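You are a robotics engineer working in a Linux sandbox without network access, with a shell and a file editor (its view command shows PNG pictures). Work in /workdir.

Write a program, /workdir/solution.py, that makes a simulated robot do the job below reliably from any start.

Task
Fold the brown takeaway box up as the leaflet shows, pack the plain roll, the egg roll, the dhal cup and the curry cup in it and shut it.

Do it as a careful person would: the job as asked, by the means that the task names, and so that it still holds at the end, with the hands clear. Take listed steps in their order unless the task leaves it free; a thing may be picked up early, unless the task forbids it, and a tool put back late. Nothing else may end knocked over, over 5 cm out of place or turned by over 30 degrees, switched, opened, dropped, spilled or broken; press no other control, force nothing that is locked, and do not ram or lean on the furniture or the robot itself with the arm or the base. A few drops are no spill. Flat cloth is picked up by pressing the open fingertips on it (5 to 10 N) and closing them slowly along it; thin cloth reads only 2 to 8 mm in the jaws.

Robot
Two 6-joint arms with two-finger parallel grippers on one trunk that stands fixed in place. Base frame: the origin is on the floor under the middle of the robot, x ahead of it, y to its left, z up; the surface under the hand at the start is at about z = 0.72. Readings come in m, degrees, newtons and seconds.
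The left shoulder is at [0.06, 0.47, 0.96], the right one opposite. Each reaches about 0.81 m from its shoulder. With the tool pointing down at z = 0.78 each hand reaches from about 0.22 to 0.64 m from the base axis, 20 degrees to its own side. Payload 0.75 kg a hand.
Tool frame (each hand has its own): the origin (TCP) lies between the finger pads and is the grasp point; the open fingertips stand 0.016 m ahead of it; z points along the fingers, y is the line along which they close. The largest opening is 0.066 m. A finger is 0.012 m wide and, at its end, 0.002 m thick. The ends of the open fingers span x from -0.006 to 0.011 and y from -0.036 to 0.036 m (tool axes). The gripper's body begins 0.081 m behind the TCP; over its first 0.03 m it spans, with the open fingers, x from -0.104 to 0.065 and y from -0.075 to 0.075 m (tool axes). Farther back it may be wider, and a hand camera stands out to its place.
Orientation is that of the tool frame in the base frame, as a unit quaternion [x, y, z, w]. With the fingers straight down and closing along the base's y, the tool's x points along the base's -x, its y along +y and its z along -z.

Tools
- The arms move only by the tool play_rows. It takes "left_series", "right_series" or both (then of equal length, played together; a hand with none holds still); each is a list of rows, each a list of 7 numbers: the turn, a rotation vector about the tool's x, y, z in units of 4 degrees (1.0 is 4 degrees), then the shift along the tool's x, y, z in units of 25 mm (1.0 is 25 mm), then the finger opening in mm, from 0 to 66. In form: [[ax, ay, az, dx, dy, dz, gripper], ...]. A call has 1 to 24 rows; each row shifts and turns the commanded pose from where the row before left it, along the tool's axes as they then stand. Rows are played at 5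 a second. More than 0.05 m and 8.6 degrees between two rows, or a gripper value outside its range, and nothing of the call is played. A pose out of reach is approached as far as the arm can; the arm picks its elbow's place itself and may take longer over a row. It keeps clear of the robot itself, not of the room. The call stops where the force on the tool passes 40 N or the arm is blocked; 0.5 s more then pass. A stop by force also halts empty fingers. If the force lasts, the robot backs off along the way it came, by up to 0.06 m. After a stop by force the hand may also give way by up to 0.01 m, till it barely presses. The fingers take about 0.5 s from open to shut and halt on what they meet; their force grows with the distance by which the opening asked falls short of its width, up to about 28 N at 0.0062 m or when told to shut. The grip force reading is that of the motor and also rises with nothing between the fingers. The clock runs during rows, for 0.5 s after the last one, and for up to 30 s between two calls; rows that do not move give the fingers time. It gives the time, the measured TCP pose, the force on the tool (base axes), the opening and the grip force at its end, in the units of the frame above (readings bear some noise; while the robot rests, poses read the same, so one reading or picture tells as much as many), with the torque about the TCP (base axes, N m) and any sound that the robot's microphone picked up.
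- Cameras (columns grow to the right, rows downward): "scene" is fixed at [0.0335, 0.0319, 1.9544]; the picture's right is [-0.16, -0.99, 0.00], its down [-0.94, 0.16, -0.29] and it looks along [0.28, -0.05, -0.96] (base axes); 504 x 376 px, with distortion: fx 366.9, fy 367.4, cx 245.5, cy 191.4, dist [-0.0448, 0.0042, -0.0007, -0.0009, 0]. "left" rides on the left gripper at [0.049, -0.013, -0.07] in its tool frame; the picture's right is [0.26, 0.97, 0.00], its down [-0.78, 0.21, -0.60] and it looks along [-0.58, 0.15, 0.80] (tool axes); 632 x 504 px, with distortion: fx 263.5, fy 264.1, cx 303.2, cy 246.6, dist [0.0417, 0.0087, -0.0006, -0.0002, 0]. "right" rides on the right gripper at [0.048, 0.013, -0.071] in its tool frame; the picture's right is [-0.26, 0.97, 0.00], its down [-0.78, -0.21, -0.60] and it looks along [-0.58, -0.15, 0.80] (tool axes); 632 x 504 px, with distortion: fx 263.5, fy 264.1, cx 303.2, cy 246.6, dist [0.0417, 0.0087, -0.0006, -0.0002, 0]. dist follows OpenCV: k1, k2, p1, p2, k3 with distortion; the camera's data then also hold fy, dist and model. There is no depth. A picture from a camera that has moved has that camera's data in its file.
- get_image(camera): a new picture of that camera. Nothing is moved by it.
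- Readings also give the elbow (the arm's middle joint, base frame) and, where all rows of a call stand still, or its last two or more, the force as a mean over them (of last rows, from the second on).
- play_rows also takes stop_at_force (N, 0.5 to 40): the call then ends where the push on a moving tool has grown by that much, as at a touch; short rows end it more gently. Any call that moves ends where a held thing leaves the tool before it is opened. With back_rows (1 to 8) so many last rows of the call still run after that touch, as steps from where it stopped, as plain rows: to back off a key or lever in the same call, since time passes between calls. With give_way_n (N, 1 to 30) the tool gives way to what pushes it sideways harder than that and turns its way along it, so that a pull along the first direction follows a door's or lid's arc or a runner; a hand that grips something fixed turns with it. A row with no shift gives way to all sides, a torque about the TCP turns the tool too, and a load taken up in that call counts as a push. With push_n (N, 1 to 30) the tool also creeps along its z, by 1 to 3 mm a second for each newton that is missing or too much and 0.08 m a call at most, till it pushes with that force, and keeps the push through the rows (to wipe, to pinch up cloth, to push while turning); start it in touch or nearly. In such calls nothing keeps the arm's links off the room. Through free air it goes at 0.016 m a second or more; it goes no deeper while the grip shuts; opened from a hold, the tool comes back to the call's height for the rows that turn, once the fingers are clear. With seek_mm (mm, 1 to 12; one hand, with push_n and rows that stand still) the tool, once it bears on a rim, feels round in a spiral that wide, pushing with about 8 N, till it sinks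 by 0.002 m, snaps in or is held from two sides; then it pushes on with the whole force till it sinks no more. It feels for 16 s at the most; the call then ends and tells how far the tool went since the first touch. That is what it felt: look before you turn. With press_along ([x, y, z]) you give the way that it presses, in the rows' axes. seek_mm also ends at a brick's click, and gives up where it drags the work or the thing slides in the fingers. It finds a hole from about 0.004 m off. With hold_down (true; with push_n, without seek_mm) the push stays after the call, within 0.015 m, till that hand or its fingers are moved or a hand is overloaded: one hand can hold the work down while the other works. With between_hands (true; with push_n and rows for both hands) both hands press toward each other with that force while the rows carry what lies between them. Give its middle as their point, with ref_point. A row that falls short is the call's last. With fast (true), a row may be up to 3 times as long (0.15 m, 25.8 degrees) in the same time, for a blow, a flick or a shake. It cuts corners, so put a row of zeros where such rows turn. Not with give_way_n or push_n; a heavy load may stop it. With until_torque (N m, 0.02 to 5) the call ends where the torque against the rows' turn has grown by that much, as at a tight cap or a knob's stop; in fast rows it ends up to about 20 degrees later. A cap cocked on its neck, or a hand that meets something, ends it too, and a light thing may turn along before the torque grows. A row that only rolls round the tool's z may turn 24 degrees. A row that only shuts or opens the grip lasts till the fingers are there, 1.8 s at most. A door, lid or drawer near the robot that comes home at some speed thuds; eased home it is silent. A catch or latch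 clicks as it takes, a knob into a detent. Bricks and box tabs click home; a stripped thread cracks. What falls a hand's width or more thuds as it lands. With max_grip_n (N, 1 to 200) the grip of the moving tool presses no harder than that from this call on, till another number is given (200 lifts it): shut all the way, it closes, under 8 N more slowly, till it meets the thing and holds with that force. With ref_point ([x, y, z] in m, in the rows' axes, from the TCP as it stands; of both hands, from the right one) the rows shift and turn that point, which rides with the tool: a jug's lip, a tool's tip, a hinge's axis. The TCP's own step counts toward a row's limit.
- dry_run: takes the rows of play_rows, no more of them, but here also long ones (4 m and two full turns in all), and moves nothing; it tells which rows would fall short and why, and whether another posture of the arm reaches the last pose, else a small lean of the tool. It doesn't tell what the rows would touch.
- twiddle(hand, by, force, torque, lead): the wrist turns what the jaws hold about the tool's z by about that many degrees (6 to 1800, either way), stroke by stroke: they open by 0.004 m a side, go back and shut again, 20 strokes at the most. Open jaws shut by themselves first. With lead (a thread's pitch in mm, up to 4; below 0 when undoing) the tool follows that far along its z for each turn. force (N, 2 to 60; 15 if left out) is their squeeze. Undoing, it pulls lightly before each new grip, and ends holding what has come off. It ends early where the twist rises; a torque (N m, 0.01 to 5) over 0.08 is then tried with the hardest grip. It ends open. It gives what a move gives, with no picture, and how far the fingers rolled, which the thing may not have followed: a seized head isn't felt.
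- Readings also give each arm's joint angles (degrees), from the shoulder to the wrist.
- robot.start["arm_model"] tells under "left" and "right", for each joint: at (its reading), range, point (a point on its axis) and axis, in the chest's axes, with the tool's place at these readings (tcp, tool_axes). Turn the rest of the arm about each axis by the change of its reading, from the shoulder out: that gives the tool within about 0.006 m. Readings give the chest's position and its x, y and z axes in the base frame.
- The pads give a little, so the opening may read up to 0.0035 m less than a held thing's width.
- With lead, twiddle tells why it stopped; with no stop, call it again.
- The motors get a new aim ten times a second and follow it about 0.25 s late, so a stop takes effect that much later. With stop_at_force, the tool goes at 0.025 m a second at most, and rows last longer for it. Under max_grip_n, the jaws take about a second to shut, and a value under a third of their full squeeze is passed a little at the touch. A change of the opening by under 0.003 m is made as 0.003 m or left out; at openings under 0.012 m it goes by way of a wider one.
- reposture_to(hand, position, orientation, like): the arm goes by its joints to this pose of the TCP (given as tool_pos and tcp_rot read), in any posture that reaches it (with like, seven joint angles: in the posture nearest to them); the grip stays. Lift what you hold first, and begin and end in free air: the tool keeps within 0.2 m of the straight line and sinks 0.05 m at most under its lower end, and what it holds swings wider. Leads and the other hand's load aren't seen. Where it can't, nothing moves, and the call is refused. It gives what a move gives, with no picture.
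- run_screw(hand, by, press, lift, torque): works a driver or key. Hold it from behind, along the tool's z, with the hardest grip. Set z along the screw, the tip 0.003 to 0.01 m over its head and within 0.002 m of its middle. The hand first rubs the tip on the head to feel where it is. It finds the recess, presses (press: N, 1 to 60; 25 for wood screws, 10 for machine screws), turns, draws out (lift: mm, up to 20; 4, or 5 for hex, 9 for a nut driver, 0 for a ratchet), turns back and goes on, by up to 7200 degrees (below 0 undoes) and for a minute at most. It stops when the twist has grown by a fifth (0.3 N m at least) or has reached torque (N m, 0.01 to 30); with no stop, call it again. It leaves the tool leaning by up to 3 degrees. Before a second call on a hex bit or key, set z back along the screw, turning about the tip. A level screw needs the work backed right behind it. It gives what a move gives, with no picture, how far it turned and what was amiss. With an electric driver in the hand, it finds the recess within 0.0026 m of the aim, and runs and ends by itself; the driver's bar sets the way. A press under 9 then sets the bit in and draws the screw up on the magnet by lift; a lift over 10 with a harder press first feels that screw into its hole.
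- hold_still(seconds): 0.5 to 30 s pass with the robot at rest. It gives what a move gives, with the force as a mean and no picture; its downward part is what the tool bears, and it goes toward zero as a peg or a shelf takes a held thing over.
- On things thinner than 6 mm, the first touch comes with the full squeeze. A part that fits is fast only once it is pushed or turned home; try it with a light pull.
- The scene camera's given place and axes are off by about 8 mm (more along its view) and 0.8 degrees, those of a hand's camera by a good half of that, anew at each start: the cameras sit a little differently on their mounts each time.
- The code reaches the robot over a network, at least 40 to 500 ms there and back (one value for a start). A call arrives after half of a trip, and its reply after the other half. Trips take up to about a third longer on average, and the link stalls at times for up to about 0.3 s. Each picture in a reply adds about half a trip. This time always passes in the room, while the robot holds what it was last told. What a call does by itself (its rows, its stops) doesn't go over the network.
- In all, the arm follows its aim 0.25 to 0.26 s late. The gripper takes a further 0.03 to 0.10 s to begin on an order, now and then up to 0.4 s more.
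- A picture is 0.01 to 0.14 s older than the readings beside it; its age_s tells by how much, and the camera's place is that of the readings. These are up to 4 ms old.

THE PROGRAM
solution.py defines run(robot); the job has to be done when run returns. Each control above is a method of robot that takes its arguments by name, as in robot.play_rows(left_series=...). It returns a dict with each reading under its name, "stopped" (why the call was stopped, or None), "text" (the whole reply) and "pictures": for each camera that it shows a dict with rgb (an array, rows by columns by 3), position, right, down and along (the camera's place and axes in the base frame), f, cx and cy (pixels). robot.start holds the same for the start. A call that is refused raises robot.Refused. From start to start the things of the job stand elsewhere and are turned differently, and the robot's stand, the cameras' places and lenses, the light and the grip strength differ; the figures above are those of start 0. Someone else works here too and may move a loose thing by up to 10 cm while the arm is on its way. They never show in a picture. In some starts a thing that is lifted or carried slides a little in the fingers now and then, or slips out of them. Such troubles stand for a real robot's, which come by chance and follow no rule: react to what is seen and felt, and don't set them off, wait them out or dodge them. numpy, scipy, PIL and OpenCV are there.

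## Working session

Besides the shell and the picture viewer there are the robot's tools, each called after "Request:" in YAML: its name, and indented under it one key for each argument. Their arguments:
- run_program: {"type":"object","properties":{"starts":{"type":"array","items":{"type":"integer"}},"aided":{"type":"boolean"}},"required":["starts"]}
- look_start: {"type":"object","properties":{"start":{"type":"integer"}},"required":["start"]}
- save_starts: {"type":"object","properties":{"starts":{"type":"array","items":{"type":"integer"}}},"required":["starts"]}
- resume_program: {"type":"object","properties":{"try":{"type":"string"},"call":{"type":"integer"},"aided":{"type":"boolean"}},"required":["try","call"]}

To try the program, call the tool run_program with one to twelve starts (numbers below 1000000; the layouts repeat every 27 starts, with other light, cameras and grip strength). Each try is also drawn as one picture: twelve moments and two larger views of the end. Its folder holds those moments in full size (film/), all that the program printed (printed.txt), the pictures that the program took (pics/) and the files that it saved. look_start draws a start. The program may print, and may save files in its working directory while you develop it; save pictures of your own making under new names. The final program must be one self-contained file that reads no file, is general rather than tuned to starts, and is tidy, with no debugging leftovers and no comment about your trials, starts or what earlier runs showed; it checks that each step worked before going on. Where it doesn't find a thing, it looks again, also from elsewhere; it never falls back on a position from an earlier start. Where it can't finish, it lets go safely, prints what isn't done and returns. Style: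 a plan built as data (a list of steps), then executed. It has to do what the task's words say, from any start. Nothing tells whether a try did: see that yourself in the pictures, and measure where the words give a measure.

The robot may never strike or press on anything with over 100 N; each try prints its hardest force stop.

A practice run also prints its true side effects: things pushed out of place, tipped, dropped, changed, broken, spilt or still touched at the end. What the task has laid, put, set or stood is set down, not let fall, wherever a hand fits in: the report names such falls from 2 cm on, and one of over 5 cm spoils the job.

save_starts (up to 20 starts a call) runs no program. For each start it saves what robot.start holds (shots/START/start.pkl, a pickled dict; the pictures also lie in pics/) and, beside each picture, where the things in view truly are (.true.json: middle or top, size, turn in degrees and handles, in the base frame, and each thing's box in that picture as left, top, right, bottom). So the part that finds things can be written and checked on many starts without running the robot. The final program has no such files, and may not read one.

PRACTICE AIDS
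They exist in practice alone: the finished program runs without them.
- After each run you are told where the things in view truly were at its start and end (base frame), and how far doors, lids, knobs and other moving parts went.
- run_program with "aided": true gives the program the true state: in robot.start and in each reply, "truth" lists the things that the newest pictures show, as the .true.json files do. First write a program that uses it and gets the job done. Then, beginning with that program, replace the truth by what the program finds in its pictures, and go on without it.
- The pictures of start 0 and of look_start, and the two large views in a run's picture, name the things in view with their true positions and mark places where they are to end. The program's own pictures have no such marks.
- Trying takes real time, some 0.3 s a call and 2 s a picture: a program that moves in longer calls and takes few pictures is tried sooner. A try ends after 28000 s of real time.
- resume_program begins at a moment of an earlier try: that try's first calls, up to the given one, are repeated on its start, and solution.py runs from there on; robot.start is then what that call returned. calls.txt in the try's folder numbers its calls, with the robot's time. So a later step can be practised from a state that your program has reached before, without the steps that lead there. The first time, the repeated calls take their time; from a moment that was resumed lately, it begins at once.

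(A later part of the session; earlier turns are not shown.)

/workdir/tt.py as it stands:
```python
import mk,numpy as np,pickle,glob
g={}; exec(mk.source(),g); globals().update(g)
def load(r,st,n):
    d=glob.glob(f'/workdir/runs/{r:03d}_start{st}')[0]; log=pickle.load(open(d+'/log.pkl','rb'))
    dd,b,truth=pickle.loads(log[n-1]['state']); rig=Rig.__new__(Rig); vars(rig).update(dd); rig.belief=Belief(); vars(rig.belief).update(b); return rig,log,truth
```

Request:
run_program:
  starts: [51,75,82,86,87,88,89,90,91,92,93,94]
  aided: true

```text
start 51: the program ran to its end; ended at 1619 s after 677 calls; force stops 0; side effects: none; picture: runs/093_start51/film.png
truly, at the start (base frame, m): brown takeaway box middle [0.436, 0.309, 0.721], turned -18.0 degrees; plain roll middle [0.583, 0.122, 0.733], turned -89.0 degrees; brown takeaway box inside top [0.436, 0.311, 0.723], turned -18.0 degrees; egg roll middle [0.538, 0.034, 0.733], turned -108.0 degrees; dhal cup middle [0.327, 0.014, 0.734], turned 168.0 degrees; curry cup middle [0.401, 0.029, 0.734], turned -173.0 degrees; brown takeaway box back wall middle [0.47, 0.412, 0.721], turned to -0.0 degrees (shut 90.0, open 0.0); brown takeaway box inner wall middle [0.383, 0.15, 0.721], turned to -0.0 degrees (shut 90.0, open 0.0); folded orange t-shirt middle [0.519, -0.222, 0.749], turned -89.0 degrees; brown takeaway box left back ear middle [0.353, 0.45, 0.721], turned to 0.0 degrees (shut 90.0, open 0.0); brown takeaway box left side middle [0.319, 0.348, 0.721], turned to 0.0 degrees (shut 90.0, open 0.0); brown takeaway box wall top middle [0.392, 0.178, 0.721], turned to -0.0 degrees (shut 90.0, open 0.0); folded orange t-shirt middle [0.526, -0.219, 0.729], turned -91.0 degrees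; brown takeaway box right back ear middle [0.586, 0.372, 0.721], turned to 0.0 degrees (shut 90.0, open 0.0); brown takeaway box right side middle [0.553, 0.27, 0.721], turned to 0.0 degrees (shut 90.0, open 0.0); brown takeaway box lid middle [0.503, 0.51, 0.721], turned to 0.0 degrees (shut 90.0, open 0.0)
truly, at the end (base frame, m): yellow day tag middle [0.252, 0.793, 0.748], turned -90.0 degrees; blue tub lid middle [0.445, 0.81, 0.736], turned 0.0 degrees; peg holder middle [0.252, 0.835, 0.729], turned -90.0 degrees; brown takeaway box back wall middle [0.427, 0.243, 0.748], turned to 87.8 degrees (shut 90.0, open 0.0)
truly, parts that move: brown takeaway box back wall turns from 90 (shut) to 0 (open) degrees: -0 at the start, -2 to 90.5 on the way, 87.8 at the end; brown takeaway box inner wall turns from 90 (shut) to 0 (open) degrees: -0 at the start, -0 to 108.5 on the way, 96.2 at the end; brown takeaway box left back ear turns from 90 (shut) to 0 (open) degrees: 0 at the start, -14.4 to 143.7 on the way, 89.5 at the end; brown takeaway box left side turns from 90 (shut) to 0 (open) degrees: 0 at the start, 0 to 141.6 on the way, 89.7 at the end; brown takeaway box wall top turns from 90 (shut) to 0 (open) degrees: -0 at the start, -0 to 98.2 on the way, 83 at the end; brown takeaway box right back ear turns from 90 (shut) to 0 (open) degrees: 0 at the start, -8.7 to 149.7 on the way, 89.5 at the end; brown takeaway box right side turns from 90 (shut) to 0 (open) degrees: 0 at the start, 0 to 138.8 on the way, 89.7 at the end; brown takeaway box lid turns from 90 (shut) to 0 (open) degrees: 0 at the start, -0.8 to 94.5 on the way, 94.5 at the end

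start 75: the program ran to its end; ended at 1759 s after 759 calls; force stops 0; side effects: none; picture: runs/093_start75/film.png
truly, at the start (base frame, m): brown takeaway box middle [0.401, 0.282, 0.721], turned -1.0 degrees; plain roll middle [0.555, 0.045, 0.733], turned 78.0 degrees; brown takeaway box inside top [0.401, 0.284, 0.723], turned -1.0 degrees; egg roll middle [0.574, -0.026, 0.733], turned -89.0 degrees; dhal cup middle [0.281, 0.044, 0.734], turned 83.0 degrees; curry cup middle [0.39, -0.028, 0.734], turned 170.0 degrees; brown takeaway box left side middle [0.278, 0.284, 0.721], turned to 0.0 degrees (shut 90.0, open 0.0); brown takeaway box back wall middle [0.403, 0.39, 0.721], turned to -0.0 degrees (shut 90.0, open 0.0); brown takeaway box front wall middle [0.4, 0.174, 0.721], turned to -0.0 degrees (shut 90.0, open 0.0); brown takeaway box wall top middle [0.399, 0.144, 0.721], turned to -0.0 degrees (shut 90.0, open 0.0); brown takeaway box left back ear middle [0.28, 0.391, 0.721], turned to 0.0 degrees (shut 90.0, open 0.0); brown takeaway box left front ear middle [0.277, 0.176, 0.721], turned to -0.0 degrees (shut 90.0, open 0.0); brown takeaway box right side middle [0.524, 0.28, 0.721], turned to 0.0 degrees (shut 90.0, open 0.0); brown takeaway box inner wall middle [0.399, 0.114, 0.721], turned to -0.0 degrees (shut 90.0, open 0.0); brown takeaway box right back ear middle [0.526, 0.388, 0.721], turned to 0.0 degrees (shut 90.0, open 0.0); brown takeaway box right front ear middle [0.523, 0.173, 0.721], turned to -0.0 degrees (shut 90.0, open 0.0)
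truly, at the end (base frame, m): blue tub lid middle [0.395, 0.76, 0.736], turned 0.0 degrees; yellow day tag middle [0.202, 0.743, 0.748], turned -90.0 degrees; peg holder middle [0.202, 0.785, 0.729], turned -90.0 degrees; folded orange t-shirt middle [0.469, -0.272, 0.749], turned -89.0 degrees; folded orange t-shirt middle [0.476, -0.269, 0.729], turned -91.0 degrees
truly, parts that move: brown takeaway box left side turns from 90 (shut) to 0 (open) degrees: 0 at the start, 0 to 140.7 on the way, 89.7 at the end; brown takeaway box back wall turns from 90 (shut) to 0 (open) degrees: -0 at the start, -1.9 to 90.5 on the way, 87.8 at the end; brown takeaway box front wall turns from 90 (shut) to 0 (open) degrees: -0 at the start, -0 to 90.6 on the way, 89.5 at the end; brown takeaway box wall top turns from 90 (shut) to 0 (open) degrees: -0 at the start, -0 to 97.6 on the way, 82.8 at the end; brown takeaway box left back ear turns from 90 (shut) to 0 (open) degrees: 0 at the start, -12.6 to 151 on the way, 89.5 at the end; brown takeaway box left front ear turns from 90 (shut) to 0 (open) degrees: -0 at the start, -12.7 to 152.1 on the way, 89.6 at the end; brown takeaway box right side turns from 90 (shut) to 0 (open) degrees: 0 at the start, 0 to 140.9 on the way, 89.7 at the end; brown takeaway box inner wall turns from 90 (shut) to 0 (open) degrees: -0 at the start, -0 to 109.1 on the way, 96.3 at the end

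start 82: the program ran to its end; ended at 1738 s after 700 calls; force stops 0; side effects: none; picture: runs/093_start82/film.png
truly, at the start (base frame, m): brown takeaway box middle [0.391, 0.238, 0.721], turned 34.0 degrees; plain roll middle [0.454, -0.042, 0.733], turned -96.0 degrees; brown takeaway box inside top [0.39, 0.239, 0.723], turned 34.0 degrees; egg roll middle [0.567, -0.15, 0.733], turned -89.0 degrees; dhal cup middle [0.319, -0.037, 0.734], turned -106.0 degrees; curry cup middle [0.285, -0.127, 0.734], turned -118.0 degrees; brown takeaway box left side middle [0.288, 0.17, 0.721], turned to 0.0 degrees (shut 90.0, open 0.0); brown takeaway box back wall middle [0.331, 0.328, 0.721], turned to -0.0 degrees (shut 90.0, open 0.0); brown takeaway box front wall middle [0.45, 0.148, 0.721], turned to -0.0 degrees (shut 90.0, open 0.0); brown takeaway box left back ear middle [0.229, 0.259, 0.721], turned to 0.0 degrees (shut 90.0, open 0.0); brown takeaway box left front ear middle [0.348, 0.08, 0.721], turned to -0.0 degrees (shut 90.0, open 0.0); brown takeaway box wall top middle [0.467, 0.123, 0.721], turned to -0.0 degrees (shut 90.0, open 0.0); brown takeaway box right side middle [0.493, 0.306, 0.721], turned to -0.0 degrees (shut 90.0, open 0.0); brown takeaway box inner wall middle [0.483, 0.098, 0.721], turned to -0.0 degrees (shut 90.0, open 0.0); brown takeaway box right back ear middle [0.433, 0.396, 0.721], turned to 0.0 degrees (shut 90.0, open 0.0); brown takeaway box right front ear middle [0.553, 0.216, 0.721], turned to -0.0 degrees (shut 90.0, open 0.0)
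truly, at the end (base frame, m): yellow day tag middle [0.202, 0.643, 0.748], turned -90.0 degrees; blue tub lid middle [0.395, 0.665, 0.736], turned 2.0 degrees; peg holder middle [0.202, 0.685, 0.729], turned -90.0 degrees; folded orange t-shirt middle [0.469, -0.372, 0.749], turned -89.0 degrees; folded orange t-shirt middle [0.476, -0.369, 0.729], turned -91.0 degrees; brown takeaway box back wall middle [0.415, 0.239, 0.748], turned to 87.7 degrees (shut 90.0, open 0.0)
truly, parts that move: brown takeaway box left side turns from 90 (shut) to 0 (open) degrees: 0 at the start, 0 to 139.6 on the way, 89.7 at the end; brown takeaway box back wall turns from 90 (shut) to 0 (open) degrees: -0 at the start, -2.1 to 90.5 on the way, 87.7 at the end; brown takeaway box front wall turns from 90 (shut) to 0 (open) degrees: -0 at the start, -0 to 90.6 on the way, 89.5 at the end; brown takeaway box left back ear turns from 90 (shut) to 0 (open) degrees: 0 at the start, -10.4 to 146 on the way, 89.5 at the end; brown takeaway box left front ear turns from 90 (shut) to 0 (open) degrees: -0 at the start, -10.4 to 151 on the way, 89.6 at the end; brown takeaway box wall top turns from 90 (shut) to 0 (open) degrees: -0 at the start, -0 to 97.6 on the way, 81.8 at the end; brown takeaway box right side turns from 90 (shut) to 0 (open) degrees: -0 at the start, -0 to 138.9 on the way, 89.7 at the end; brown takeaway box inner wall turns from 90 (shut) to 0 (open) degrees: -0 at the start, -0 to 108.5 on the way, 97.4 at the end

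start 86: the program ran to its end; ended at 1803 s after 675 calls; force stops 0; side effects: none; picture: runs/093_start86/film.png
truly, at the start (base frame, m): brown takeaway box middle [0.526, 0.331, 0.721], turned -7.0 degrees; plain roll middle [0.381, 0.043, 0.733], turned 172.0 degrees; brown takeaway box inside top [0.526, 0.332, 0.723], turned -7.0 degrees; egg roll middle [0.604, 0.055, 0.733], turned -106.0 degrees; dhal cup middle [0.467, 0.05, 0.734], turned -167.0 degrees; curry cup middle [0.51, -0.032, 0.734], turned 65.0 degrees; brown takeaway box left side middle [0.404, 0.345, 0.721], turned to 0.0 degrees (shut 90.0, open 0.0); brown takeaway box left front ear middle [0.391, 0.238, 0.721], turned to -0.0 degrees (shut 90.0, open 0.0); brown takeaway box front wall middle [0.514, 0.223, 0.721], turned to -0.0 degrees (shut 90.0, open 0.0); brown takeaway box wall top middle [0.51, 0.194, 0.721], turned to -0.0 degrees (shut 90.0, open 0.0); brown takeaway box left back ear middle [0.417, 0.452, 0.721], turned to 0.0 degrees (shut 90.0, open 0.0); brown takeaway box inner wall middle [0.507, 0.164, 0.721], turned to -0.0 degrees (shut 90.0, open 0.0); folded orange t-shirt middle [0.519, -0.272, 0.749], turned -89.0 degrees; brown takeaway box back wall middle [0.539, 0.438, 0.721], turned to -0.0 degrees (shut 90.0, open 0.0); folded orange t-shirt middle [0.526, -0.269, 0.729], turned -91.0 degrees; brown takeaway box right side middle [0.649, 0.316, 0.721], turned to 0.0 degrees (shut 90.0, open 0.0)
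truly, at the end (base frame, m): yellow day tag middle [0.252, 0.743, 0.748], turned -90.0 degrees; blue tub lid middle [0.445, 0.76, 0.736], turned 0.0 degrees; peg holder middle [0.252, 0.785, 0.729], turned -90.0 degrees; folded orange t-shirt middle [0.519, -0.272, 0.749], turned -89.0 degrees; brown takeaway box back wall middle [0.416, 0.239, 0.748], turned to 87.8 degrees (shut 90.0, open 0.0); folded orange t-shirt middle [0.526, -0.269, 0.729], turned -91.0 degrees
truly, parts that move: brown takeaway box left side turns from 90 (shut) to 0 (open) degrees: 0 at the start, 0 to 141.7 on the way, 89.7 at the end; brown takeaway box left front ear turns from 90 (shut) to 0 (open) degrees: -0 at the start, -14.6 to 150.7 on the way, 89.6 at the end; brown takeaway box front wall turns from 90 (shut) to 0 (open) degrees: -0 at the start, -0 to 90.6 on the way, 89.5 at the end; brown takeaway box wall top turns from 90 (shut) to 0 (open) degrees: -0 at the start, -0 to 97.6 on the way, 81.6 at the end; brown takeaway box left back ear turns from 90 (shut) to 0 (open) degrees: 0 at the start, -14.5 to 145.2 on the way, 89.7 at the end; brown takeaway box inner wall turns from 90 (shut) to 0 (open) degrees: -0 at the start, -0 to 108.6 on the way, 97.5 at the end; brown takeaway box back wall turns from 90 (shut) to 0 (open) degrees: -0 at the start, -1.9 to 90.5 on the way, 87.8 at the end; brown takeaway box right side turns from 90 (shut) to 0 (open) degrees: 0 at the start, 0 to 140.5 on the way, 89.7 at the end

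start 87: the program ran to its end; ended at 1727 s after 696 calls; force stops 0; side effects: none; picture: runs/093_start87/film.png
truly, at the start (base frame, m): brown takeaway box middle [0.476, 0.202, 0.721], turned -4.0 degrees; plain roll middle [0.585, -0.045, 0.733], turned -97.0 degrees; brown takeaway box inside top [0.477, 0.203, 0.723], turned -4.0 degrees; egg roll middle [0.526, -0.149, 0.733], turned -81.0 degrees; dhal cup middle [0.331, -0.113, 0.734], turned -54.0 degrees; curry cup middle [0.468, -0.062, 0.734], turned 3.0 degrees; brown takeaway box left side middle [0.354, 0.211, 0.721], turned to 0.0 degrees (shut 90.0, open 0.0); brown takeaway box left back ear middle [0.362, 0.318, 0.721], turned to 0.0 degrees (shut 90.0, open 0.0); brown takeaway box back wall middle [0.484, 0.31, 0.721], turned to -0.0 degrees (shut 90.0, open 0.0); brown takeaway box left front ear middle [0.346, 0.103, 0.721], turned to -0.0 degrees (shut 90.0, open 0.0); brown takeaway box front wall middle [0.469, 0.094, 0.721], turned to -0.0 degrees (shut 90.0, open 0.0); brown takeaway box inner wall middle [0.464, 0.035, 0.721], turned to -0.0 degrees (shut 90.0, open 0.0); brown takeaway box left lid wing middle [0.38, 0.424, 0.721], turned to 0.0 degrees (shut 90.0, open 0.0); brown takeaway box wall top middle [0.466, 0.064, 0.721], turned to -0.0 degrees (shut 90.0, open 0.0); brown takeaway box lid middle [0.492, 0.412, 0.721], turned to 0.0 degrees (shut 90.0, open 0.0); brown takeaway box right side middle [0.599, 0.193, 0.721], turned to 0.0 degrees (shut 90.0, open 0.0)
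truly, at the end (base frame, m): blue tub lid middle [0.445, 0.66, 0.736], turned 0.0 degrees; folded orange t-shirt middle [0.519, -0.372, 0.749], turned -89.0 degrees; folded orange t-shirt middle [0.526, -0.369, 0.729], turned -91.0 degrees; brown takeaway box back wall middle [0.417, 0.244, 0.748], turned to 87.8 degrees (shut 90.0, open 0.0)
truly, parts that move: brown takeaway box left side turns from 90 (shut) to 0 (open) degrees: 0 at the start, 0 to 144.1 on the way, 89.7 at the end; brown takeaway box left back ear turns from 90 (shut) to 0 (open) degrees: 0 at the start, -21.7 to 148.8 on the way, 89.5 at the end; brown takeaway box back wall turns from 90 (shut) to 0 (open) degrees: -0 at the start, -1.9 to 90.5 on the way, 87.8 at the end; brown takeaway box left front ear turns from 90 (shut) to 0 (open) degrees: -0 at the start, -21.8 to 152.2 on the way, 89.6 at the end; brown takeaway box front wall turns from 90 (shut) to 0 (open) degrees: -0 at the start, -0 to 90.6 on the way, 89.5 at the end; brown takeaway box inner wall turns from 90 (shut) to 0 (open) degrees: -0 at the start, -0 to 108.8 on the way, 96.8 at the end; brown takeaway box left lid wing turns from 90 (shut) to 0 (open) degrees: 0 at the start, 0 to 163.4 on the way, 95.4 at the end; brown takeaway box wall top turns from 90 (shut) to 0 (open) degrees: -0 at the start, -0 to 98.1 on the way, 82.3 at the end

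start 88: the program ran to its end; ended at 1567 s after 656 calls; force stops 0; side effects: none; picture: runs/093_start88/film.png
truly, at the start (base frame, m): brown takeaway box middle [0.408, 0.204, 0.721], turned 17.0 degrees; plain roll middle [0.56, -0.071, 0.733], turned -88.0 degrees; brown takeaway box inside top [0.408, 0.205, 0.723], turned 17.0 degrees; egg roll middle [0.506, -0.141, 0.733], turned 101.0 degrees; dhal cup middle [0.391, -0.068, 0.734], turned 39.0 degrees; curry cup middle [0.297, -0.098, 0.734], turned -3.0 degrees; brown takeaway box back wall middle [0.377, 0.307, 0.721], turned to -0.0 degrees (shut 90.0, open 0.0); brown takeaway box left side middle [0.291, 0.168, 0.721], turned to 0.0 degrees (shut 90.0, open 0.0); folded orange t-shirt middle [0.469, -0.372, 0.749], turned -89.0 degrees; brown takeaway box front wall middle [0.44, 0.1, 0.721], turned to -0.0 degrees (shut 90.0, open 0.0); brown takeaway box right side middle [0.526, 0.24, 0.721], turned to 0.0 degrees (shut 90.0, open 0.0); folded orange t-shirt middle [0.476, -0.369, 0.729], turned -91.0 degrees; brown takeaway box left back ear middle [0.259, 0.27, 0.721], turned to 0.0 degrees (shut 90.0, open 0.0); brown takeaway box wall top middle [0.449, 0.072, 0.721], turned to -0.0 degrees (shut 90.0, open 0.0); brown takeaway box right back ear middle [0.494, 0.343, 0.721], turned to 0.0 degrees (shut 90.0, open 0.0); brown takeaway box inner wall middle [0.458, 0.044, 0.721], turned to -0.0 degrees (shut 90.0, open 0.0)
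truly, at the end (base frame, m): blue tub lid middle [0.395, 0.66, 0.736], turned 0.0 degrees; yellow day tag middle [0.202, 0.643, 0.748], turned -90.0 degrees; peg holder middle [0.202, 0.685, 0.729], turned -90.0 degrees; folded orange t-shirt middle [0.469, -0.372, 0.749], turned -89.0 degrees; folded orange t-shirt middle [0.476, -0.369, 0.729], turned -91.0 degrees; long divider middle [0.271, 0.91, 0.743], turned -90.0 degrees; brown takeaway box back wall middle [0.414, 0.235, 0.748], turned to 87.7 degrees (shut 90.0, open 0.0); short divider middle [0.235, 0.91, 0.743], turned -90.0 degrees; short divider middle [0.199, 0.91, 0.743], turned -90.0 degrees; divider rack middle [0.235, 0.91, 0.729], turned -90.0 degrees
truly, parts that move: brown takeaway box back wall turns from 90 (shut) to 0 (open) degrees: -0 at the start, -1.9 to 90.5 on the way, 87.7 at the end; brown takeaway box left side turns from 90 (shut) to 0 (open) degrees: 0 at the start, 0 to 138.5 on the way, 89.7 at the end; brown takeaway box front wall turns from 90 (shut) to 0 (open) degrees: -0 at the start, -0 to 90.6 on the way, 89.5 at the end; brown takeaway box right side turns from 90 (shut) to 0 (open) degrees: 0 at the start, 0 to 138.5 on the way, 89.7 at the end; brown takeaway box left back ear turns from 90 (shut) to 0 (open) degrees: 0 at the start, -8 to 147.3 on the way, 89.5 at the end; brown takeaway box wall top turns from 90 (shut) to 0 (open) degrees: -0 at the start, -0 to 98.3 on the way, 82.2 at the end; brown takeaway box right back ear turns from 90 (shut) to 0 (open) degrees: 0 at the start, -7.9 to 151.2 on the way, 89.5 at the end; brown takeaway box inner wall turns from 90 (shut) to 0 (open) degrees: -0 at the start, -0 to 108.4 on the way, 96.9 at the end

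start 89: the program ran to its end; ended at 1716 s after 659 calls; force stops 0; side effects: none; picture: runs/093_start89/film.png
truly, at the start (base frame, m): brown takeaway box middle [0.436, 0.219, 0.721], turned 13.0 degrees; plain roll middle [0.485, -0.013, 0.733], turned -80.0 degrees; brown takeaway box inside top [0.436, 0.221, 0.723], turned 13.0 degrees; egg roll middle [0.507, -0.094, 0.733], turned -79.0 degrees; dhal cup middle [0.301, -0.094, 0.734], turned 24.0 degrees; curry cup middle [0.292, -0.009, 0.734], turned -63.0 degrees; brown takeaway box back wall middle [0.411, 0.325, 0.721], turned to -0.0 degrees (shut 90.0, open 0.0); brown takeaway box left front ear middle [0.341, 0.086, 0.721], turned to -0.0 degrees (shut 90.0, open 0.0); brown takeaway box left back ear middle [0.292, 0.296, 0.721], turned to 0.0 degrees (shut 90.0, open 0.0); brown takeaway box inner wall middle [0.475, 0.056, 0.721], turned to -0.0 degrees (shut 90.0, open 0.0); brown takeaway box lid middle [0.388, 0.425, 0.721], turned to 0.0 degrees (shut 90.0, open 0.0); brown takeaway box left side middle [0.316, 0.191, 0.721], turned to 0.0 degrees (shut 90.0, open 0.0); brown takeaway box right back ear middle [0.531, 0.352, 0.721], turned to 0.0 degrees (shut 90.0, open 0.0); brown takeaway box wall top middle [0.468, 0.085, 0.721], turned to -0.0 degrees (shut 90.0, open 0.0); brown takeaway box left lid wing middle [0.278, 0.402, 0.721], turned to 0.0 degrees (shut 90.0, open 0.0); folded orange t-shirt middle [0.469, -0.322, 0.749], turned -89.0 degrees
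truly, at the end (base frame, m): blue tub lid middle [0.395, 0.71, 0.736], turned 0.0 degrees; yellow day tag middle [0.202, 0.693, 0.748], turned -90.0 degrees; peg holder middle [0.202, 0.735, 0.729], turned -90.0 degrees; folded orange t-shirt middle [0.469, -0.322, 0.749], turned -89.0 degrees; folded orange t-shirt middle [0.476, -0.319, 0.729], turned -91.0 degrees; brown takeaway box back wall middle [0.425, 0.242, 0.748], turned to 87.7 degrees (shut 90.0, open 0.0)
truly, parts that move: brown takeaway box back wall turns from 90 (shut) to 0 (open) degrees: -0 at the start, -2 to 90.5 on the way, 87.7 at the end; brown takeaway box left front ear turns from 90 (shut) to 0 (open) degrees: -0 at the start, -12 to 150.8 on the way, 89.6 at the end; brown takeaway box left back ear turns from 90 (shut) to 0 (open) degrees: 0 at the start, -12 to 147.2 on the way, 89.5 at the end; brown takeaway box inner wall turns from 90 (shut) to 0 (open) degrees: -0 at the start, -0 to 109.1 on the way, 97.2 at the end; brown takeaway box lid turns from 90 (shut) to 0 (open) degrees: 0 at the start, -0.7 to 93.8 on the way, 93.8 at the end; brown takeaway box left side turns from 90 (shut) to 0 (open) degrees: 0 at the start, 0 to 140.4 on the way, 89.7 at the end; brown takeaway box right back ear turns from 90 (shut) to 0 (open) degrees: 0 at the start, -10.5 to 152.2 on the way, 89.7 at the end; brown takeaway box wall top turns from 90 (shut) to 0 (open) degrees: -0 at the start, -0 to 98.4 on the way, 82 at the end

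start 90: the program ran to its end; ended at 1880 s after 683 calls; force stops 0; side effects: none; picture: runs/093_start90/film.png
truly, at the start (base frame, m): brown takeaway box middle [0.443, 0.223, 0.721], turned 4.0 degrees; plain roll middle [0.566, -0.079, 0.733], turned -52.0 degrees; brown takeaway box inside top [0.443, 0.224, 0.723], turned 4.0 degrees; egg roll middle [0.443, -0.054, 0.733], turned -177.0 degrees; dhal cup middle [0.3, 0.036, 0.734], turned -22.0 degrees; curry cup middle [0.293, -0.087, 0.734], turned 95.0 degrees; brown takeaway box inner wall middle [0.453, 0.056, 0.721], turned to -0.0 degrees (shut 90.0, open 0.0); folded orange t-shirt middle [0.469, -0.322, 0.749], turned -89.0 degrees; folded orange t-shirt middle [0.476, -0.319, 0.729], turned -91.0 degrees; brown takeaway box left front ear middle [0.327, 0.108, 0.721], turned to -0.0 degrees (shut 90.0, open 0.0); brown takeaway box wall top middle [0.452, 0.085, 0.721], turned to -0.0 degrees (shut 90.0, open 0.0); brown takeaway box left side middle [0.32, 0.215, 0.721], turned to 0.0 degrees (shut 90.0, open 0.0); brown takeaway box front wall middle [0.45, 0.115, 0.721], turned to -0.0 degrees (shut 90.0, open 0.0); brown takeaway box left back ear middle [0.314, 0.323, 0.721], turned to 0.0 degrees (shut 90.0, open 0.0); brown takeaway box right front ear middle [0.572, 0.123, 0.721], turned to -0.0 degrees (shut 90.0, open 0.0); brown takeaway box back wall middle [0.436, 0.331, 0.721], turned to -0.0 degrees (shut 90.0, open 0.0)
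truly, at the end (base frame, m): yellow day tag middle [0.202, 0.693, 0.748], turned -90.0 degrees; blue tub lid middle [0.395, 0.71, 0.736], turned 0.0 degrees; peg holder middle [0.202, 0.735, 0.729], turned -90.0 degrees; folded orange t-shirt middle [0.469, -0.322, 0.749], turned -89.0 degrees; folded orange t-shirt middle [0.476, -0.319, 0.729], turned -91.0 degrees; brown takeaway box back wall middle [0.421, 0.247, 0.748], turned to 87.8 degrees (shut 90.0, open 0.0)
truly, parts that move: brown takeaway box inner wall turns from 90 (shut) to 0 (open) degrees: -0 at the start, -0 to 109 on the way, 96.7 at the end; brown takeaway box left front ear turns from 90 (shut) to 0 (open) degrees: -0 at the start, -10.3 to 151.7 on the way, 89.6 at the end; brown takeaway box wall top turns from 90 (shut) to 0 (open) degrees: -0 at the start, -0 to 98.5 on the way, 82.4 at the end; brown takeaway box left side turns from 90 (shut) to 0 (open) degrees: 0 at the start, 0 to 140.1 on the way, 89.7 at the end; brown takeaway box front wall turns from 90 (shut) to 0 (open) degrees: -0 at the start, -0 to 90.6 on the way, 89.5 at the end; brown takeaway box left back ear turns from 90 (shut) to 0 (open) degrees: 0 at the start, -10.3 to 142.2 on the way, 89.6 at the end; brown takeaway box right front ear turns from 90 (shut) to 0 (open) degrees: -0 at the start, -14.4 to 142.4 on the way, 89.7 at the end; brown takeaway box back wall turns from 90 (shut) to 0 (open) degrees: -0 at the start, -2 to 90.5 on the way, 87.8 at the end

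start 91: the program ran to its end; ended at 1644 s after 700 calls; force stops 0; side effects: none; picture: runs/093_start91/film.png
truly, at the start (base frame, m): brown takeaway box middle [0.478, 0.179, 0.721], turned -1.0 degrees; plain roll middle [0.592, -0.109, 0.733], turned -108.0 degrees; brown takeaway box inside top [0.478, 0.181, 0.723], turned -1.0 degrees; egg roll middle [0.435, -0.123, 0.733], turned -167.0 degrees; dhal cup middle [0.343, -0.017, 0.734], turned 160.0 degrees; curry cup middle [0.347, -0.115, 0.734], turned 23.0 degrees; brown takeaway box left side middle [0.355, 0.182, 0.721], turned to 0.0 degrees (shut 90.0, open 0.0); brown takeaway box left front ear middle [0.353, 0.074, 0.721], turned to -0.0 degrees (shut 90.0, open 0.0); brown takeaway box left back ear middle [0.357, 0.289, 0.721], turned to 0.0 degrees (shut 90.0, open 0.0); brown takeaway box front wall middle [0.476, 0.071, 0.721], turned to -0.0 degrees (shut 90.0, open 0.0); brown takeaway box back wall middle [0.48, 0.288, 0.721], turned to -0.0 degrees (shut 90.0, open 0.0); brown takeaway box wall top middle [0.475, 0.041, 0.721], turned to -0.0 degrees (shut 90.0, open 0.0); brown takeaway box inner wall middle [0.475, 0.012, 0.721], turned to -0.0 degrees (shut 90.0, open 0.0); brown takeaway box left lid wing middle [0.37, 0.396, 0.721], turned to 0.0 degrees (shut 90.0, open 0.0); brown takeaway box right side middle [0.601, 0.177, 0.721], turned to 0.0 degrees (shut 90.0, open 0.0); brown takeaway box lid middle [0.482, 0.391, 0.721], turned to 0.0 degrees (shut 90.0, open 0.0)
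truly, at the end (base frame, m): blue tub lid middle [0.445, 0.66, 0.736], turned 0.0 degrees; peg holder middle [0.252, 0.685, 0.729], turned -90.0 degrees; folded orange t-shirt middle [0.519, -0.372, 0.749], turned -89.0 degrees; folded orange t-shirt middle [0.526, -0.369, 0.729], turned -91.0 degrees; brown takeaway box back wall middle [0.42, 0.245, 0.748], turned to 87.8 degrees (shut 90.0, open 0.0)
truly, parts that move: brown takeaway box left side turns from 90 (shut) to 0 (open) degrees: 0 at the start, 0 to 140.8 on the way, 89.7 at the end; brown takeaway box left front ear turns from 90 (shut) to 0 (open) degrees: -0 at the start, -12.8 to 151.8 on the way, 89.6 at the end; brown takeaway box left back ear turns from 90 (shut) to 0 (open) degrees: 0 at the start, -12.8 to 148.4 on the way, 89.7 at the end; brown takeaway box front wall turns from 90 (shut) to 0 (open) degrees: -0 at the start, -0 to 90.6 on the way, 89.5 at the end; brown takeaway box back wall turns from 90 (shut) to 0 (open) degrees: -0 at the start, -2 to 90.5 on the way, 87.8 at the end; brown takeaway box wall top turns from 90 (shut) to 0 (open) degrees: -0 at the start, -0 to 98.4 on the way, 82.9 at the end; brown takeaway box inner wall turns from 90 (shut) to 0 (open) degrees: -0 at the start, -0 to 108.8 on the way, 96.2 at the end; brown takeaway box left lid wing turns from 90 (shut) to 0 (open) degrees: 0 at the start, 0 to 163.3 on the way, 94.8 at the end

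start 92: the program ran to its end; ended at 1707 s after 658 calls; force stops 1, the hardest at 40 N; side effects: none; picture: runs/093_start92/film.png
truly, at the start (base frame, m): brown takeaway box middle [0.502, 0.264, 0.721], turned 13.0 degrees; plain roll middle [0.555, -0.011, 0.733], turned -93.0 degrees; brown takeaway box inside top [0.502, 0.266, 0.723], turned 13.0 degrees; egg roll middle [0.418, 0.017, 0.733], turned -95.0 degrees; dhal cup middle [0.302, -0.086, 0.734], turned -118.0 degrees; curry cup middle [0.387, -0.078, 0.734], turned 125.0 degrees; brown takeaway box left back ear middle [0.359, 0.342, 0.721], turned to 0.0 degrees (shut 90.0, open 0.0); brown takeaway box left side middle [0.382, 0.237, 0.721], turned to 0.0 degrees (shut 90.0, open 0.0); brown takeaway box back wall middle [0.479, 0.37, 0.721], turned to -0.0 degrees (shut 90.0, open 0.0); brown takeaway box left lid wing middle [0.345, 0.449, 0.721], turned to 0.0 degrees (shut 90.0, open 0.0); brown takeaway box lid middle [0.456, 0.47, 0.721], turned to 0.0 degrees (shut 90.0, open 0.0); brown takeaway box left front ear middle [0.406, 0.132, 0.721], turned to -0.0 degrees (shut 90.0, open 0.0); brown takeaway box front wall middle [0.526, 0.159, 0.721], turned to -0.0 degrees (shut 90.0, open 0.0); brown takeaway box right back ear middle [0.599, 0.396, 0.721], turned to 0.0 degrees (shut 90.0, open 0.0); brown takeaway box right side middle [0.623, 0.291, 0.721], turned to 0.0 degrees (shut 90.0, open 0.0); brown takeaway box wall top middle [0.533, 0.13, 0.721], turned to -0.0 degrees (shut 90.0, open 0.0)
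truly, at the end (base frame, m): yellow day tag middle [0.202, 0.693, 0.748], turned -90.0 degrees; blue tub lid middle [0.395, 0.71, 0.736], turned 0.0 degrees; peg holder middle [0.202, 0.735, 0.729], turned -90.0 degrees; folded orange t-shirt middle [0.469, -0.322, 0.749], turned -89.0 degrees; folded orange t-shirt middle [0.476, -0.319, 0.729], turned -91.0 degrees; brown takeaway box back wall middle [0.414, 0.239, 0.748], turned to 87.8 degrees (shut 90.0, open 0.0)
truly, parts that move: brown takeaway box left back ear turns from 90 (shut) to 0 (open) degrees: 0 at the start, -9.7 to 146.1 on the way, 89.7 at the end; brown takeaway box left side turns from 90 (shut) to 0 (open) degrees: 0 at the start, 0 to 139.3 on the way, 89.7 at the end; brown takeaway box back wall turns from 90 (shut) to 0 (open) degrees: -0 at the start, -2 to 90.5 on the way, 87.8 at the end; brown takeaway box left lid wing turns from 90 (shut) to 0 (open) degrees: 0 at the start, 0 to 161.6 on the way, 94.6 at the end; brown takeaway box lid turns from 90 (shut) to 0 (open) degrees: 0 at the start, -0.8 to 94.7 on the way, 94.7 at the end; brown takeaway box left front ear turns from 90 (shut) to 0 (open) degrees: -0 at the start, -9.7 to 152.3 on the way, 89.6 at the end; brown takeaway box front wall turns from 90 (shut) to 0 (open) degrees: -0 at the start, -0 to 90.6 on the way, 89.5 at the end; brown takeaway box right back ear turns from 90 (shut) to 0 (open) degrees: 0 at the start, -7.2 to 153.9 on the way, 89.8 at the end

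start 93: the program ran to its end; ended at 1572 s after 667 calls; force stops 0; side effects: none; picture: runs/093_start93/film.png
truly, at the start (base frame, m): brown takeaway box middle [0.384, 0.166, 0.721], turned -10.0 degrees; plain roll middle [0.425, -0.055, 0.734], turned 85.0 degrees; brown takeaway box inside top [0.384, 0.167, 0.723], turned -10.0 degrees; egg roll middle [0.567, -0.107, 0.733], turned 73.0 degrees; dhal cup middle [0.344, -0.147, 0.734], turned -123.0 degrees; curry cup middle [0.453, -0.131, 0.734], turned 146.0 degrees; brown takeaway box front wall middle [0.365, 0.059, 0.721], turned to -0.0 degrees (shut 90.0, open 0.0); brown takeaway box left front ear middle [0.244, 0.082, 0.722], turned to -0.0 degrees (shut 90.0, open 0.0); brown takeaway box left side middle [0.263, 0.188, 0.721], turned to -0.0 degrees (shut 90.0, open 0.0); brown takeaway box wall top middle [0.359, 0.03, 0.721], turned to -0.0 degrees (shut 90.0, open 0.0); brown takeaway box inner wall middle [0.354, 0.001, 0.721], turned to -0.0 degrees (shut 90.0, open 0.0); brown takeaway box back wall middle [0.403, 0.272, 0.721], turned to -0.0 degrees (shut 90.0, open 0.0); brown takeaway box right front ear middle [0.486, 0.038, 0.721], turned to 0.0 degrees (shut 90.0, open 0.0); brown takeaway box right side middle [0.505, 0.144, 0.721], turned to 0.0 degrees (shut 90.0, open 0.0); brown takeaway box left back ear middle [0.282, 0.293, 0.721], turned to 0.0 degrees (shut 90.0, open 0.0); brown takeaway box right back ear middle [0.524, 0.25, 0.721], turned to 0.0 degrees (shut 90.0, open 0.0)
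truly, at the end (base frame, m): blue tub lid middle [0.395, 0.66, 0.736], turned 0.0 degrees; yellow day tag middle [0.202, 0.643, 0.748], turned -90.0 degrees; peg holder middle [0.202, 0.685, 0.729], turned -90.0 degrees; folded orange t-shirt middle [0.469, -0.372, 0.749], turned -89.0 degrees; folded orange t-shirt middle [0.476, -0.369, 0.729], turned -91.0 degrees; long divider middle [0.271, 0.91, 0.743], turned -90.0 degrees; brown takeaway box back wall middle [0.414, 0.24, 0.748], turned to 87.8 degrees (shut 90.0, open 0.0); divider rack middle [0.235, 0.91, 0.729], turned -90.0 degrees
truly, parts that move: brown takeaway box front wall turns from 90 (shut) to 0 (open) degrees: -0 at the start, -0 to 90.6 on the way, 89.5 at the end; brown takeaway box left front ear turns from 90 (shut) to 0 (open) degrees: -0 at the start, -15.4 to 151.4 on the way, 89.6 at the end; brown takeaway box left side turns from 90 (shut) to 0 (open) degrees: -0 at the start, -0 to 142 on the way, 89.7 at the end; brown takeaway box wall top turns from 90 (shut) to 0 (open) degrees: -0 at the start, -0 to 98.4 on the way, 81.2 at the end; brown takeaway box inner wall turns from 90 (shut) to 0 (open) degrees: -0 at the start, -0 to 108.8 on the way, 97.9 at the end; brown takeaway box back wall turns from 90 (shut) to 0 (open) degrees: -0 at the start, -1.9 to 90.5 on the way, 87.8 at the end; brown takeaway box right front ear turns from 90 (shut) to 0 (open) degrees: 0 at the start, -10.5 to 144.4 on the way, 89.6 at the end; brown takeaway box right side turns from 90 (shut) to 0 (open) degrees: 0 at the start, 0 to 139.7 on the way, 89.7 at the end

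start 94: the program ran to its end; ended at 1761 s after 684 calls; force stops 0; side effects: none; picture: runs/093_start94/film.png
truly, at the start (base frame, m): brown takeaway box middle [0.49, 0.261, 0.721], turned -5.0 degrees; plain roll middle [0.568, 0.014, 0.733], turned -95.0 degrees; brown takeaway box inside top [0.49, 0.262, 0.723], turned -5.0 degrees; egg roll middle [0.619, -0.105, 0.733], turned -90.0 degrees; dhal cup middle [0.407, 0.043, 0.734], turned 21.0 degrees; curry cup middle [0.463, -0.063, 0.734], turned 141.0 degrees; brown takeaway box left front ear middle [0.358, 0.164, 0.721], turned to -0.0 degrees (shut 90.0, open 0.0); brown takeaway box left side middle [0.367, 0.271, 0.721], turned to 0.0 degrees (shut 90.0, open 0.0); brown takeaway box front wall middle [0.48, 0.153, 0.721], turned to -0.0 degrees (shut 90.0, open 0.0); brown takeaway box wall top middle [0.478, 0.123, 0.721], turned to -0.0 degrees (shut 90.0, open 0.0); brown takeaway box inner wall middle [0.475, 0.094, 0.721], turned to -0.0 degrees (shut 90.0, open 0.0); brown takeaway box left back ear middle [0.377, 0.379, 0.721], turned to 0.0 degrees (shut 90.0, open 0.0); folded orange t-shirt middle [0.569, -0.322, 0.749], turned -89.0 degrees; brown takeaway box back wall middle [0.499, 0.368, 0.721], turned to -0.0 degrees (shut 90.0, open 0.0); folded orange t-shirt middle [0.576, -0.319, 0.729], turned -91.0 degrees; brown takeaway box right front ear middle [0.603, 0.143, 0.721], turned to -0.0 degrees (shut 90.0, open 0.0)
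truly, at the end (base frame, m): yellow day tag middle [0.302, 0.693, 0.748], turned -90.0 degrees; blue tub lid middle [0.495, 0.71, 0.736], turned 0.0 degrees; folded orange t-shirt middle [0.569, -0.322, 0.749], turned -89.0 degrees; brown takeaway box back wall middle [0.448, 0.24, 0.748], turned to 87.8 degrees (shut 90.0, open 0.0); folded orange t-shirt middle [0.576, -0.319, 0.729], turned -91.0 degrees
truly, parts that move: brown takeaway box left front ear turns from 90 (shut) to 0 (open) degrees: -0 at the start, -13 to 150.9 on the way, 89.6 at the end; brown takeaway box left side turns from 90 (shut) to 0 (open) degrees: 0 at the start, 0 to 140.9 on the way, 89.7 at the end; brown takeaway box front wall turns from 90 (shut) to 0 (open) degrees: -0 at the start, -0 to 90.5 on the way, 89.5 at the end; brown takeaway box wall top turns from 90 (shut) to 0 (open) degrees: -0 at the start, -0 to 97.6 on the way, 81.8 at the end; brown takeaway box inner wall turns from 90 (shut) to 0 (open) degrees: -0 at the start, -0 to 109.3 on the way, 97.4 at the end; brown takeaway box left back ear turns from 90 (shut) to 0 (open) degrees: 0 at the start, -12.9 to 147.2 on the way, 89.8 at the end; brown takeaway box back wall turns from 90 (shut) to 0 (open) degrees: -0 at the start, -2 to 90.5 on the way, 87.8 at the end; brown takeaway box right front ear turns from 90 (shut) to 0 (open) degrees: -0 at the start, -28.1 to 148 on the way, 89.6 at the end
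```

```bash
cd /workdir; for d in runs/093_start*; do echo "-- $d"; grep -E "^[a-z].*: |^!!|^== end|^The box|^Not done|Traceback" $d/out.txt | cut -c1-200; done; python3 lt.py 93 | grep -E "^--|seen|press|sweep" | awk '/^--/{print;next}{a[NR]=$0} /press/{if(!p){print a[NR-1]};print;p=1;next}{p=0}' | cut -c1-100
```

```text
-- runs/093_start51
pack the curry cup: a move was stopped: stopped in row 7 (left hand): the held thing left the tool; the commanded pose is now the measured one
The box is folded, packed and shut.
== end (after #677, 2125s) RS=90 LS=90 RFE=90 LFE=90 RBE=90 LBE=90 FW=90 WT=83 IW=96 BW=88 lid=94 RLW=93 LLW=94 LF=85
-- runs/093_start75
The box is folded, packed and shut.
== end (after #759, 2238s) RS=90 LS=90 RFE=90 LFE=90 RBE=90 LBE=90 FW=90 WT=83 IW=96 BW=88 lid=94 RLW=94 LLW=94 LF=85
-- runs/093_start82
pack the curry cup: a move was stopped: stopped in row 7 (left hand): the held thing left the tool; the commanded pose is now the measured one
The box is folded, packed and shut.
== end (after #700, 2161s) RS=90 LS=90 RFE=90 LFE=90 RBE=90 LBE=90 FW=90 WT=82 IW=97 BW=88 lid=94 RLW=95 LLW=97 LF=86
-- runs/093_start86
The box is folded, packed and shut.
== end (after #675, 2166s) RS=90 LS=90 RFE=90 LFE=90 RBE=90 LBE=90 FW=90 WT=82 IW=98 BW=88 lid=95 RLW=93 LLW=95 LF=85
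-- runs/093_start87
The box is folded, packed and shut.
== end (after #696, 2103s) RS=90 LS=90 RFE=90 LFE=90 RBE=90 LBE=90 FW=90 WT=82 IW=97 BW=88 lid=94 RLW=94 LLW=95 LF=85
-- runs/093_start88
The box is folded, packed and shut.
== end (after #656, 1987s) RS=90 LS=90 RFE=90 LFE=90 RBE=90 LBE=90 FW=90 WT=82 IW=97 BW=88 lid=94 RLW=93 LLW=94 LF=86
-- runs/093_start89
The box is folded, packed and shut.
== end (after #659, 2095s) RS=90 LS=90 RFE=90 LFE=90 RBE=90 LBE=90 FW=90 WT=82 IW=97 BW=88 lid=94 RLW=91 LLW=94 LF=86
-- runs/093_start90
pack the plain roll: the right hand does not reach there
The box is folded, packed and shut.
== end (after #683, 2205s) RS=90 LS=90 RFE=90 LFE=90 RBE=90 LBE=90 FW=90 WT=82 IW=97 BW=88 lid=95 RLW=92 LLW=94 LF=85
-- runs/093_start91
The box is folded, packed and shut.
== end (after #700, 2116s) RS=89 LS=90 RFE=90 LFE=90 RBE=90 LBE=90 FW=90 WT=83 IW=96 BW=88 lid=95 RLW=93 LLW=95 LF=85
-- runs/093_start92
The box is folded, packed and shut.
== end (after #658, 2123s) RS=90 LS=90 RFE=90 LFE=90 RBE=90 LBE=90 FW=90 WT=82 IW=97 BW=88 lid=95 RLW=92 LLW=95 LF=85
-- runs/093_start93
The box is folded, packed and shut.
== end (after #667, 1988s) RS=90 LS=90 RFE=90 LFE=90 RBE=90 LBE=90 FW=90 WT=81 IW=98 BW=88 lid=95 RLW=92 LLW=94 LF=85
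-- runs/093_start94
The box is folded, packed and shut.
== end (after #684, 2152s) RS=90 LS=90 RFE=90 LFE=90 RBE=90 LBE=90 FW=90 WT=82 IW=97 BW=88 lid=95 RLW=96 LLW=96 LF=85
-- runs/093_start51
#666 sweep BW 90 lid 75 LF 125 tip  -53, 50 | boxerr y  6.4 | l  55, 54 r  -66, 56 
#667 press BW 87 lid 82 LF  93 tip  -73, 39 | boxerr y  6.4 | l  57, 53 r -100, 71 
#668 press BW 88 lid 94 LF  85 tip  -73,  3 | boxerr y  6.4 | l  57, 47 r -100, 70 
-- runs/093_start75
#717 sweep BW 90 lid 70 LF 118 tip  -58, 60 | boxerr y  9.4 | l  53, 58 r  -66, 57 
#718 press BW 86 lid 77 LF  90 tip  -75, 55 | boxerr y  9.4 | l  57, 57 r -100, 72 
#719 press BW 90 lid 73 LF  96 tip  -75, 54 | boxerr y 10.4 | l  52, 62 r -101, 71 
-- runs/093_start82
#689 sweep BW 90 lid 75 LF 123 tip  -54, 48 | boxerr y  6.9 | l  54, 55 r  -68, 56 
#690 press BW 87 lid 83 LF  93 tip  -73, 36 | boxerr y  6.9 | l  57, 53 r -100, 74 
#691 press BW 89 lid 94 LF  86 tip  -72,  2 | boxerr y  5.9 | l  56, 48 r -100, 74 
-- runs/093_start86
#664 sweep BW 90 lid 75 LF 117 tip  -59, 47 | boxerr y  4.5 | l  56, 55 r  -70, 56 
#665 press BW 87 lid 83 LF  93 tip  -73, 37 | boxerr y  4.5 | l  60, 53 r -101, 71 
#666 press BW 88 lid 95 LF  85 tip  -73,  3 | boxerr y  4.5 | l  58, 48 r -102, 72 
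-- runs/093_start87
#685 sweep BW 90 lid 76 LF 118 tip  -57, 47 | boxerr y  4.6 | l  56, 55 r  -67, 57 
#686 press BW 87 lid 82 LF  93 tip  -73, 40 | boxerr y  4.6 | l  58, 54 r -100, 72 
#687 press BW 88 lid 94 LF  85 tip  -72,  3 | boxerr y  3.6 | l  59, 48 r -102, 71 
-- runs/093_start88
#645 sweep BW 90 lid 76 LF 122 tip  -55, 46 | boxerr y 10.2 | l  57, 54 r  -68, 58 
#646 press BW 87 lid 82 LF  93 tip  -73, 39 | boxerr y 10.2 | l  61, 53 r -103, 71 
#647 press BW 90 lid 93 LF  88 tip  -73,  2 | boxerr y 10.2 | l  61, 47 r -103, 71 
-- runs/093_start89
#648 sweep BW 90 lid 76 LF 124 tip  -53, 47 | boxerr y  7.1 | l  56, 54 r  -68, 56 
#649 press BW 87 lid 83 LF  93 tip  -73, 37 | boxerr y  7.1 | l  59, 54 r -101, 72 
#650 press BW 90 lid 92 LF  88 tip  -73,  3 | boxerr y  5.1 | l  57, 48 r -101, 73 
-- runs/093_start90
#672 sweep BW 87 lid 82 LF 106 tip  -63, 39 | boxerr y -0.8 | l  59, 52 r  -70, 59 
#673 press BW 87 lid 84 LF  92 tip  -73, 35 | boxerr y -0.8 | l  59, 52 r -101, 71 
#674 press BW 88 lid 94 LF  85 tip  -72,  3 | boxerr y -1.8 | l  59, 47 r -101, 71 
-- runs/093_start91
#689 sweep BW 90 lid 76 LF 117 tip  -58, 47 | boxerr y  1.0 | l  57, 53 r  -68, 57 
#690 press BW 87 lid 82 LF  93 tip  -73, 38 | boxerr y  1.0 | l  59, 53 r -100, 72 
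#691 press BW 88 lid 95 LF  85 tip  -72,  2 | boxerr y  1.0 | l  59, 47 r -101, 71 
-- runs/093_start92
#647 sweep BW 90 lid 72 LF 115 tip  -61, 55 | boxerr y  5.9 | l  54, 57 r  -70, 57 
#648 press BW 86 lid 79 LF  93 tip  -73, 47 | boxerr y  6.9 | l  56, 56 r -101, 72 
#649 press BW 88 lid 94 LF  85 tip  -72,  3 | boxerr y  6.9 | l  56, 47 r -101, 72 
-- runs/093_start93
#656 sweep BW 90 lid 72 LF 116 tip  -59, 57 | boxerr y  1.5 | l  55, 57 r  -69, 59 
#657 press BW 86 lid 78 LF  93 tip  -74, 51 | boxerr y  1.5 | l  58, 56 r -100, 72 
#658 press BW 88 lid 95 LF  85 tip  -72,  2 | boxerr y  0.5 | l  57, 48 r -101, 72 
-- runs/093_start94
#673 sweep BW 90 lid 74 LF 116 tip  -59, 50 | boxerr y  8.9 | l  56, 55 r  -69, 57 
#674 press BW 87 lid 81 LF  93 tip  -73, 43 | boxerr y  8.9 | l  58, 54 r -100, 73 
#675 press BW 88 lid 95 LF  85 tip  -73,  3 | boxerr y  8.9 | l  58, 47 r -101, 73 
```

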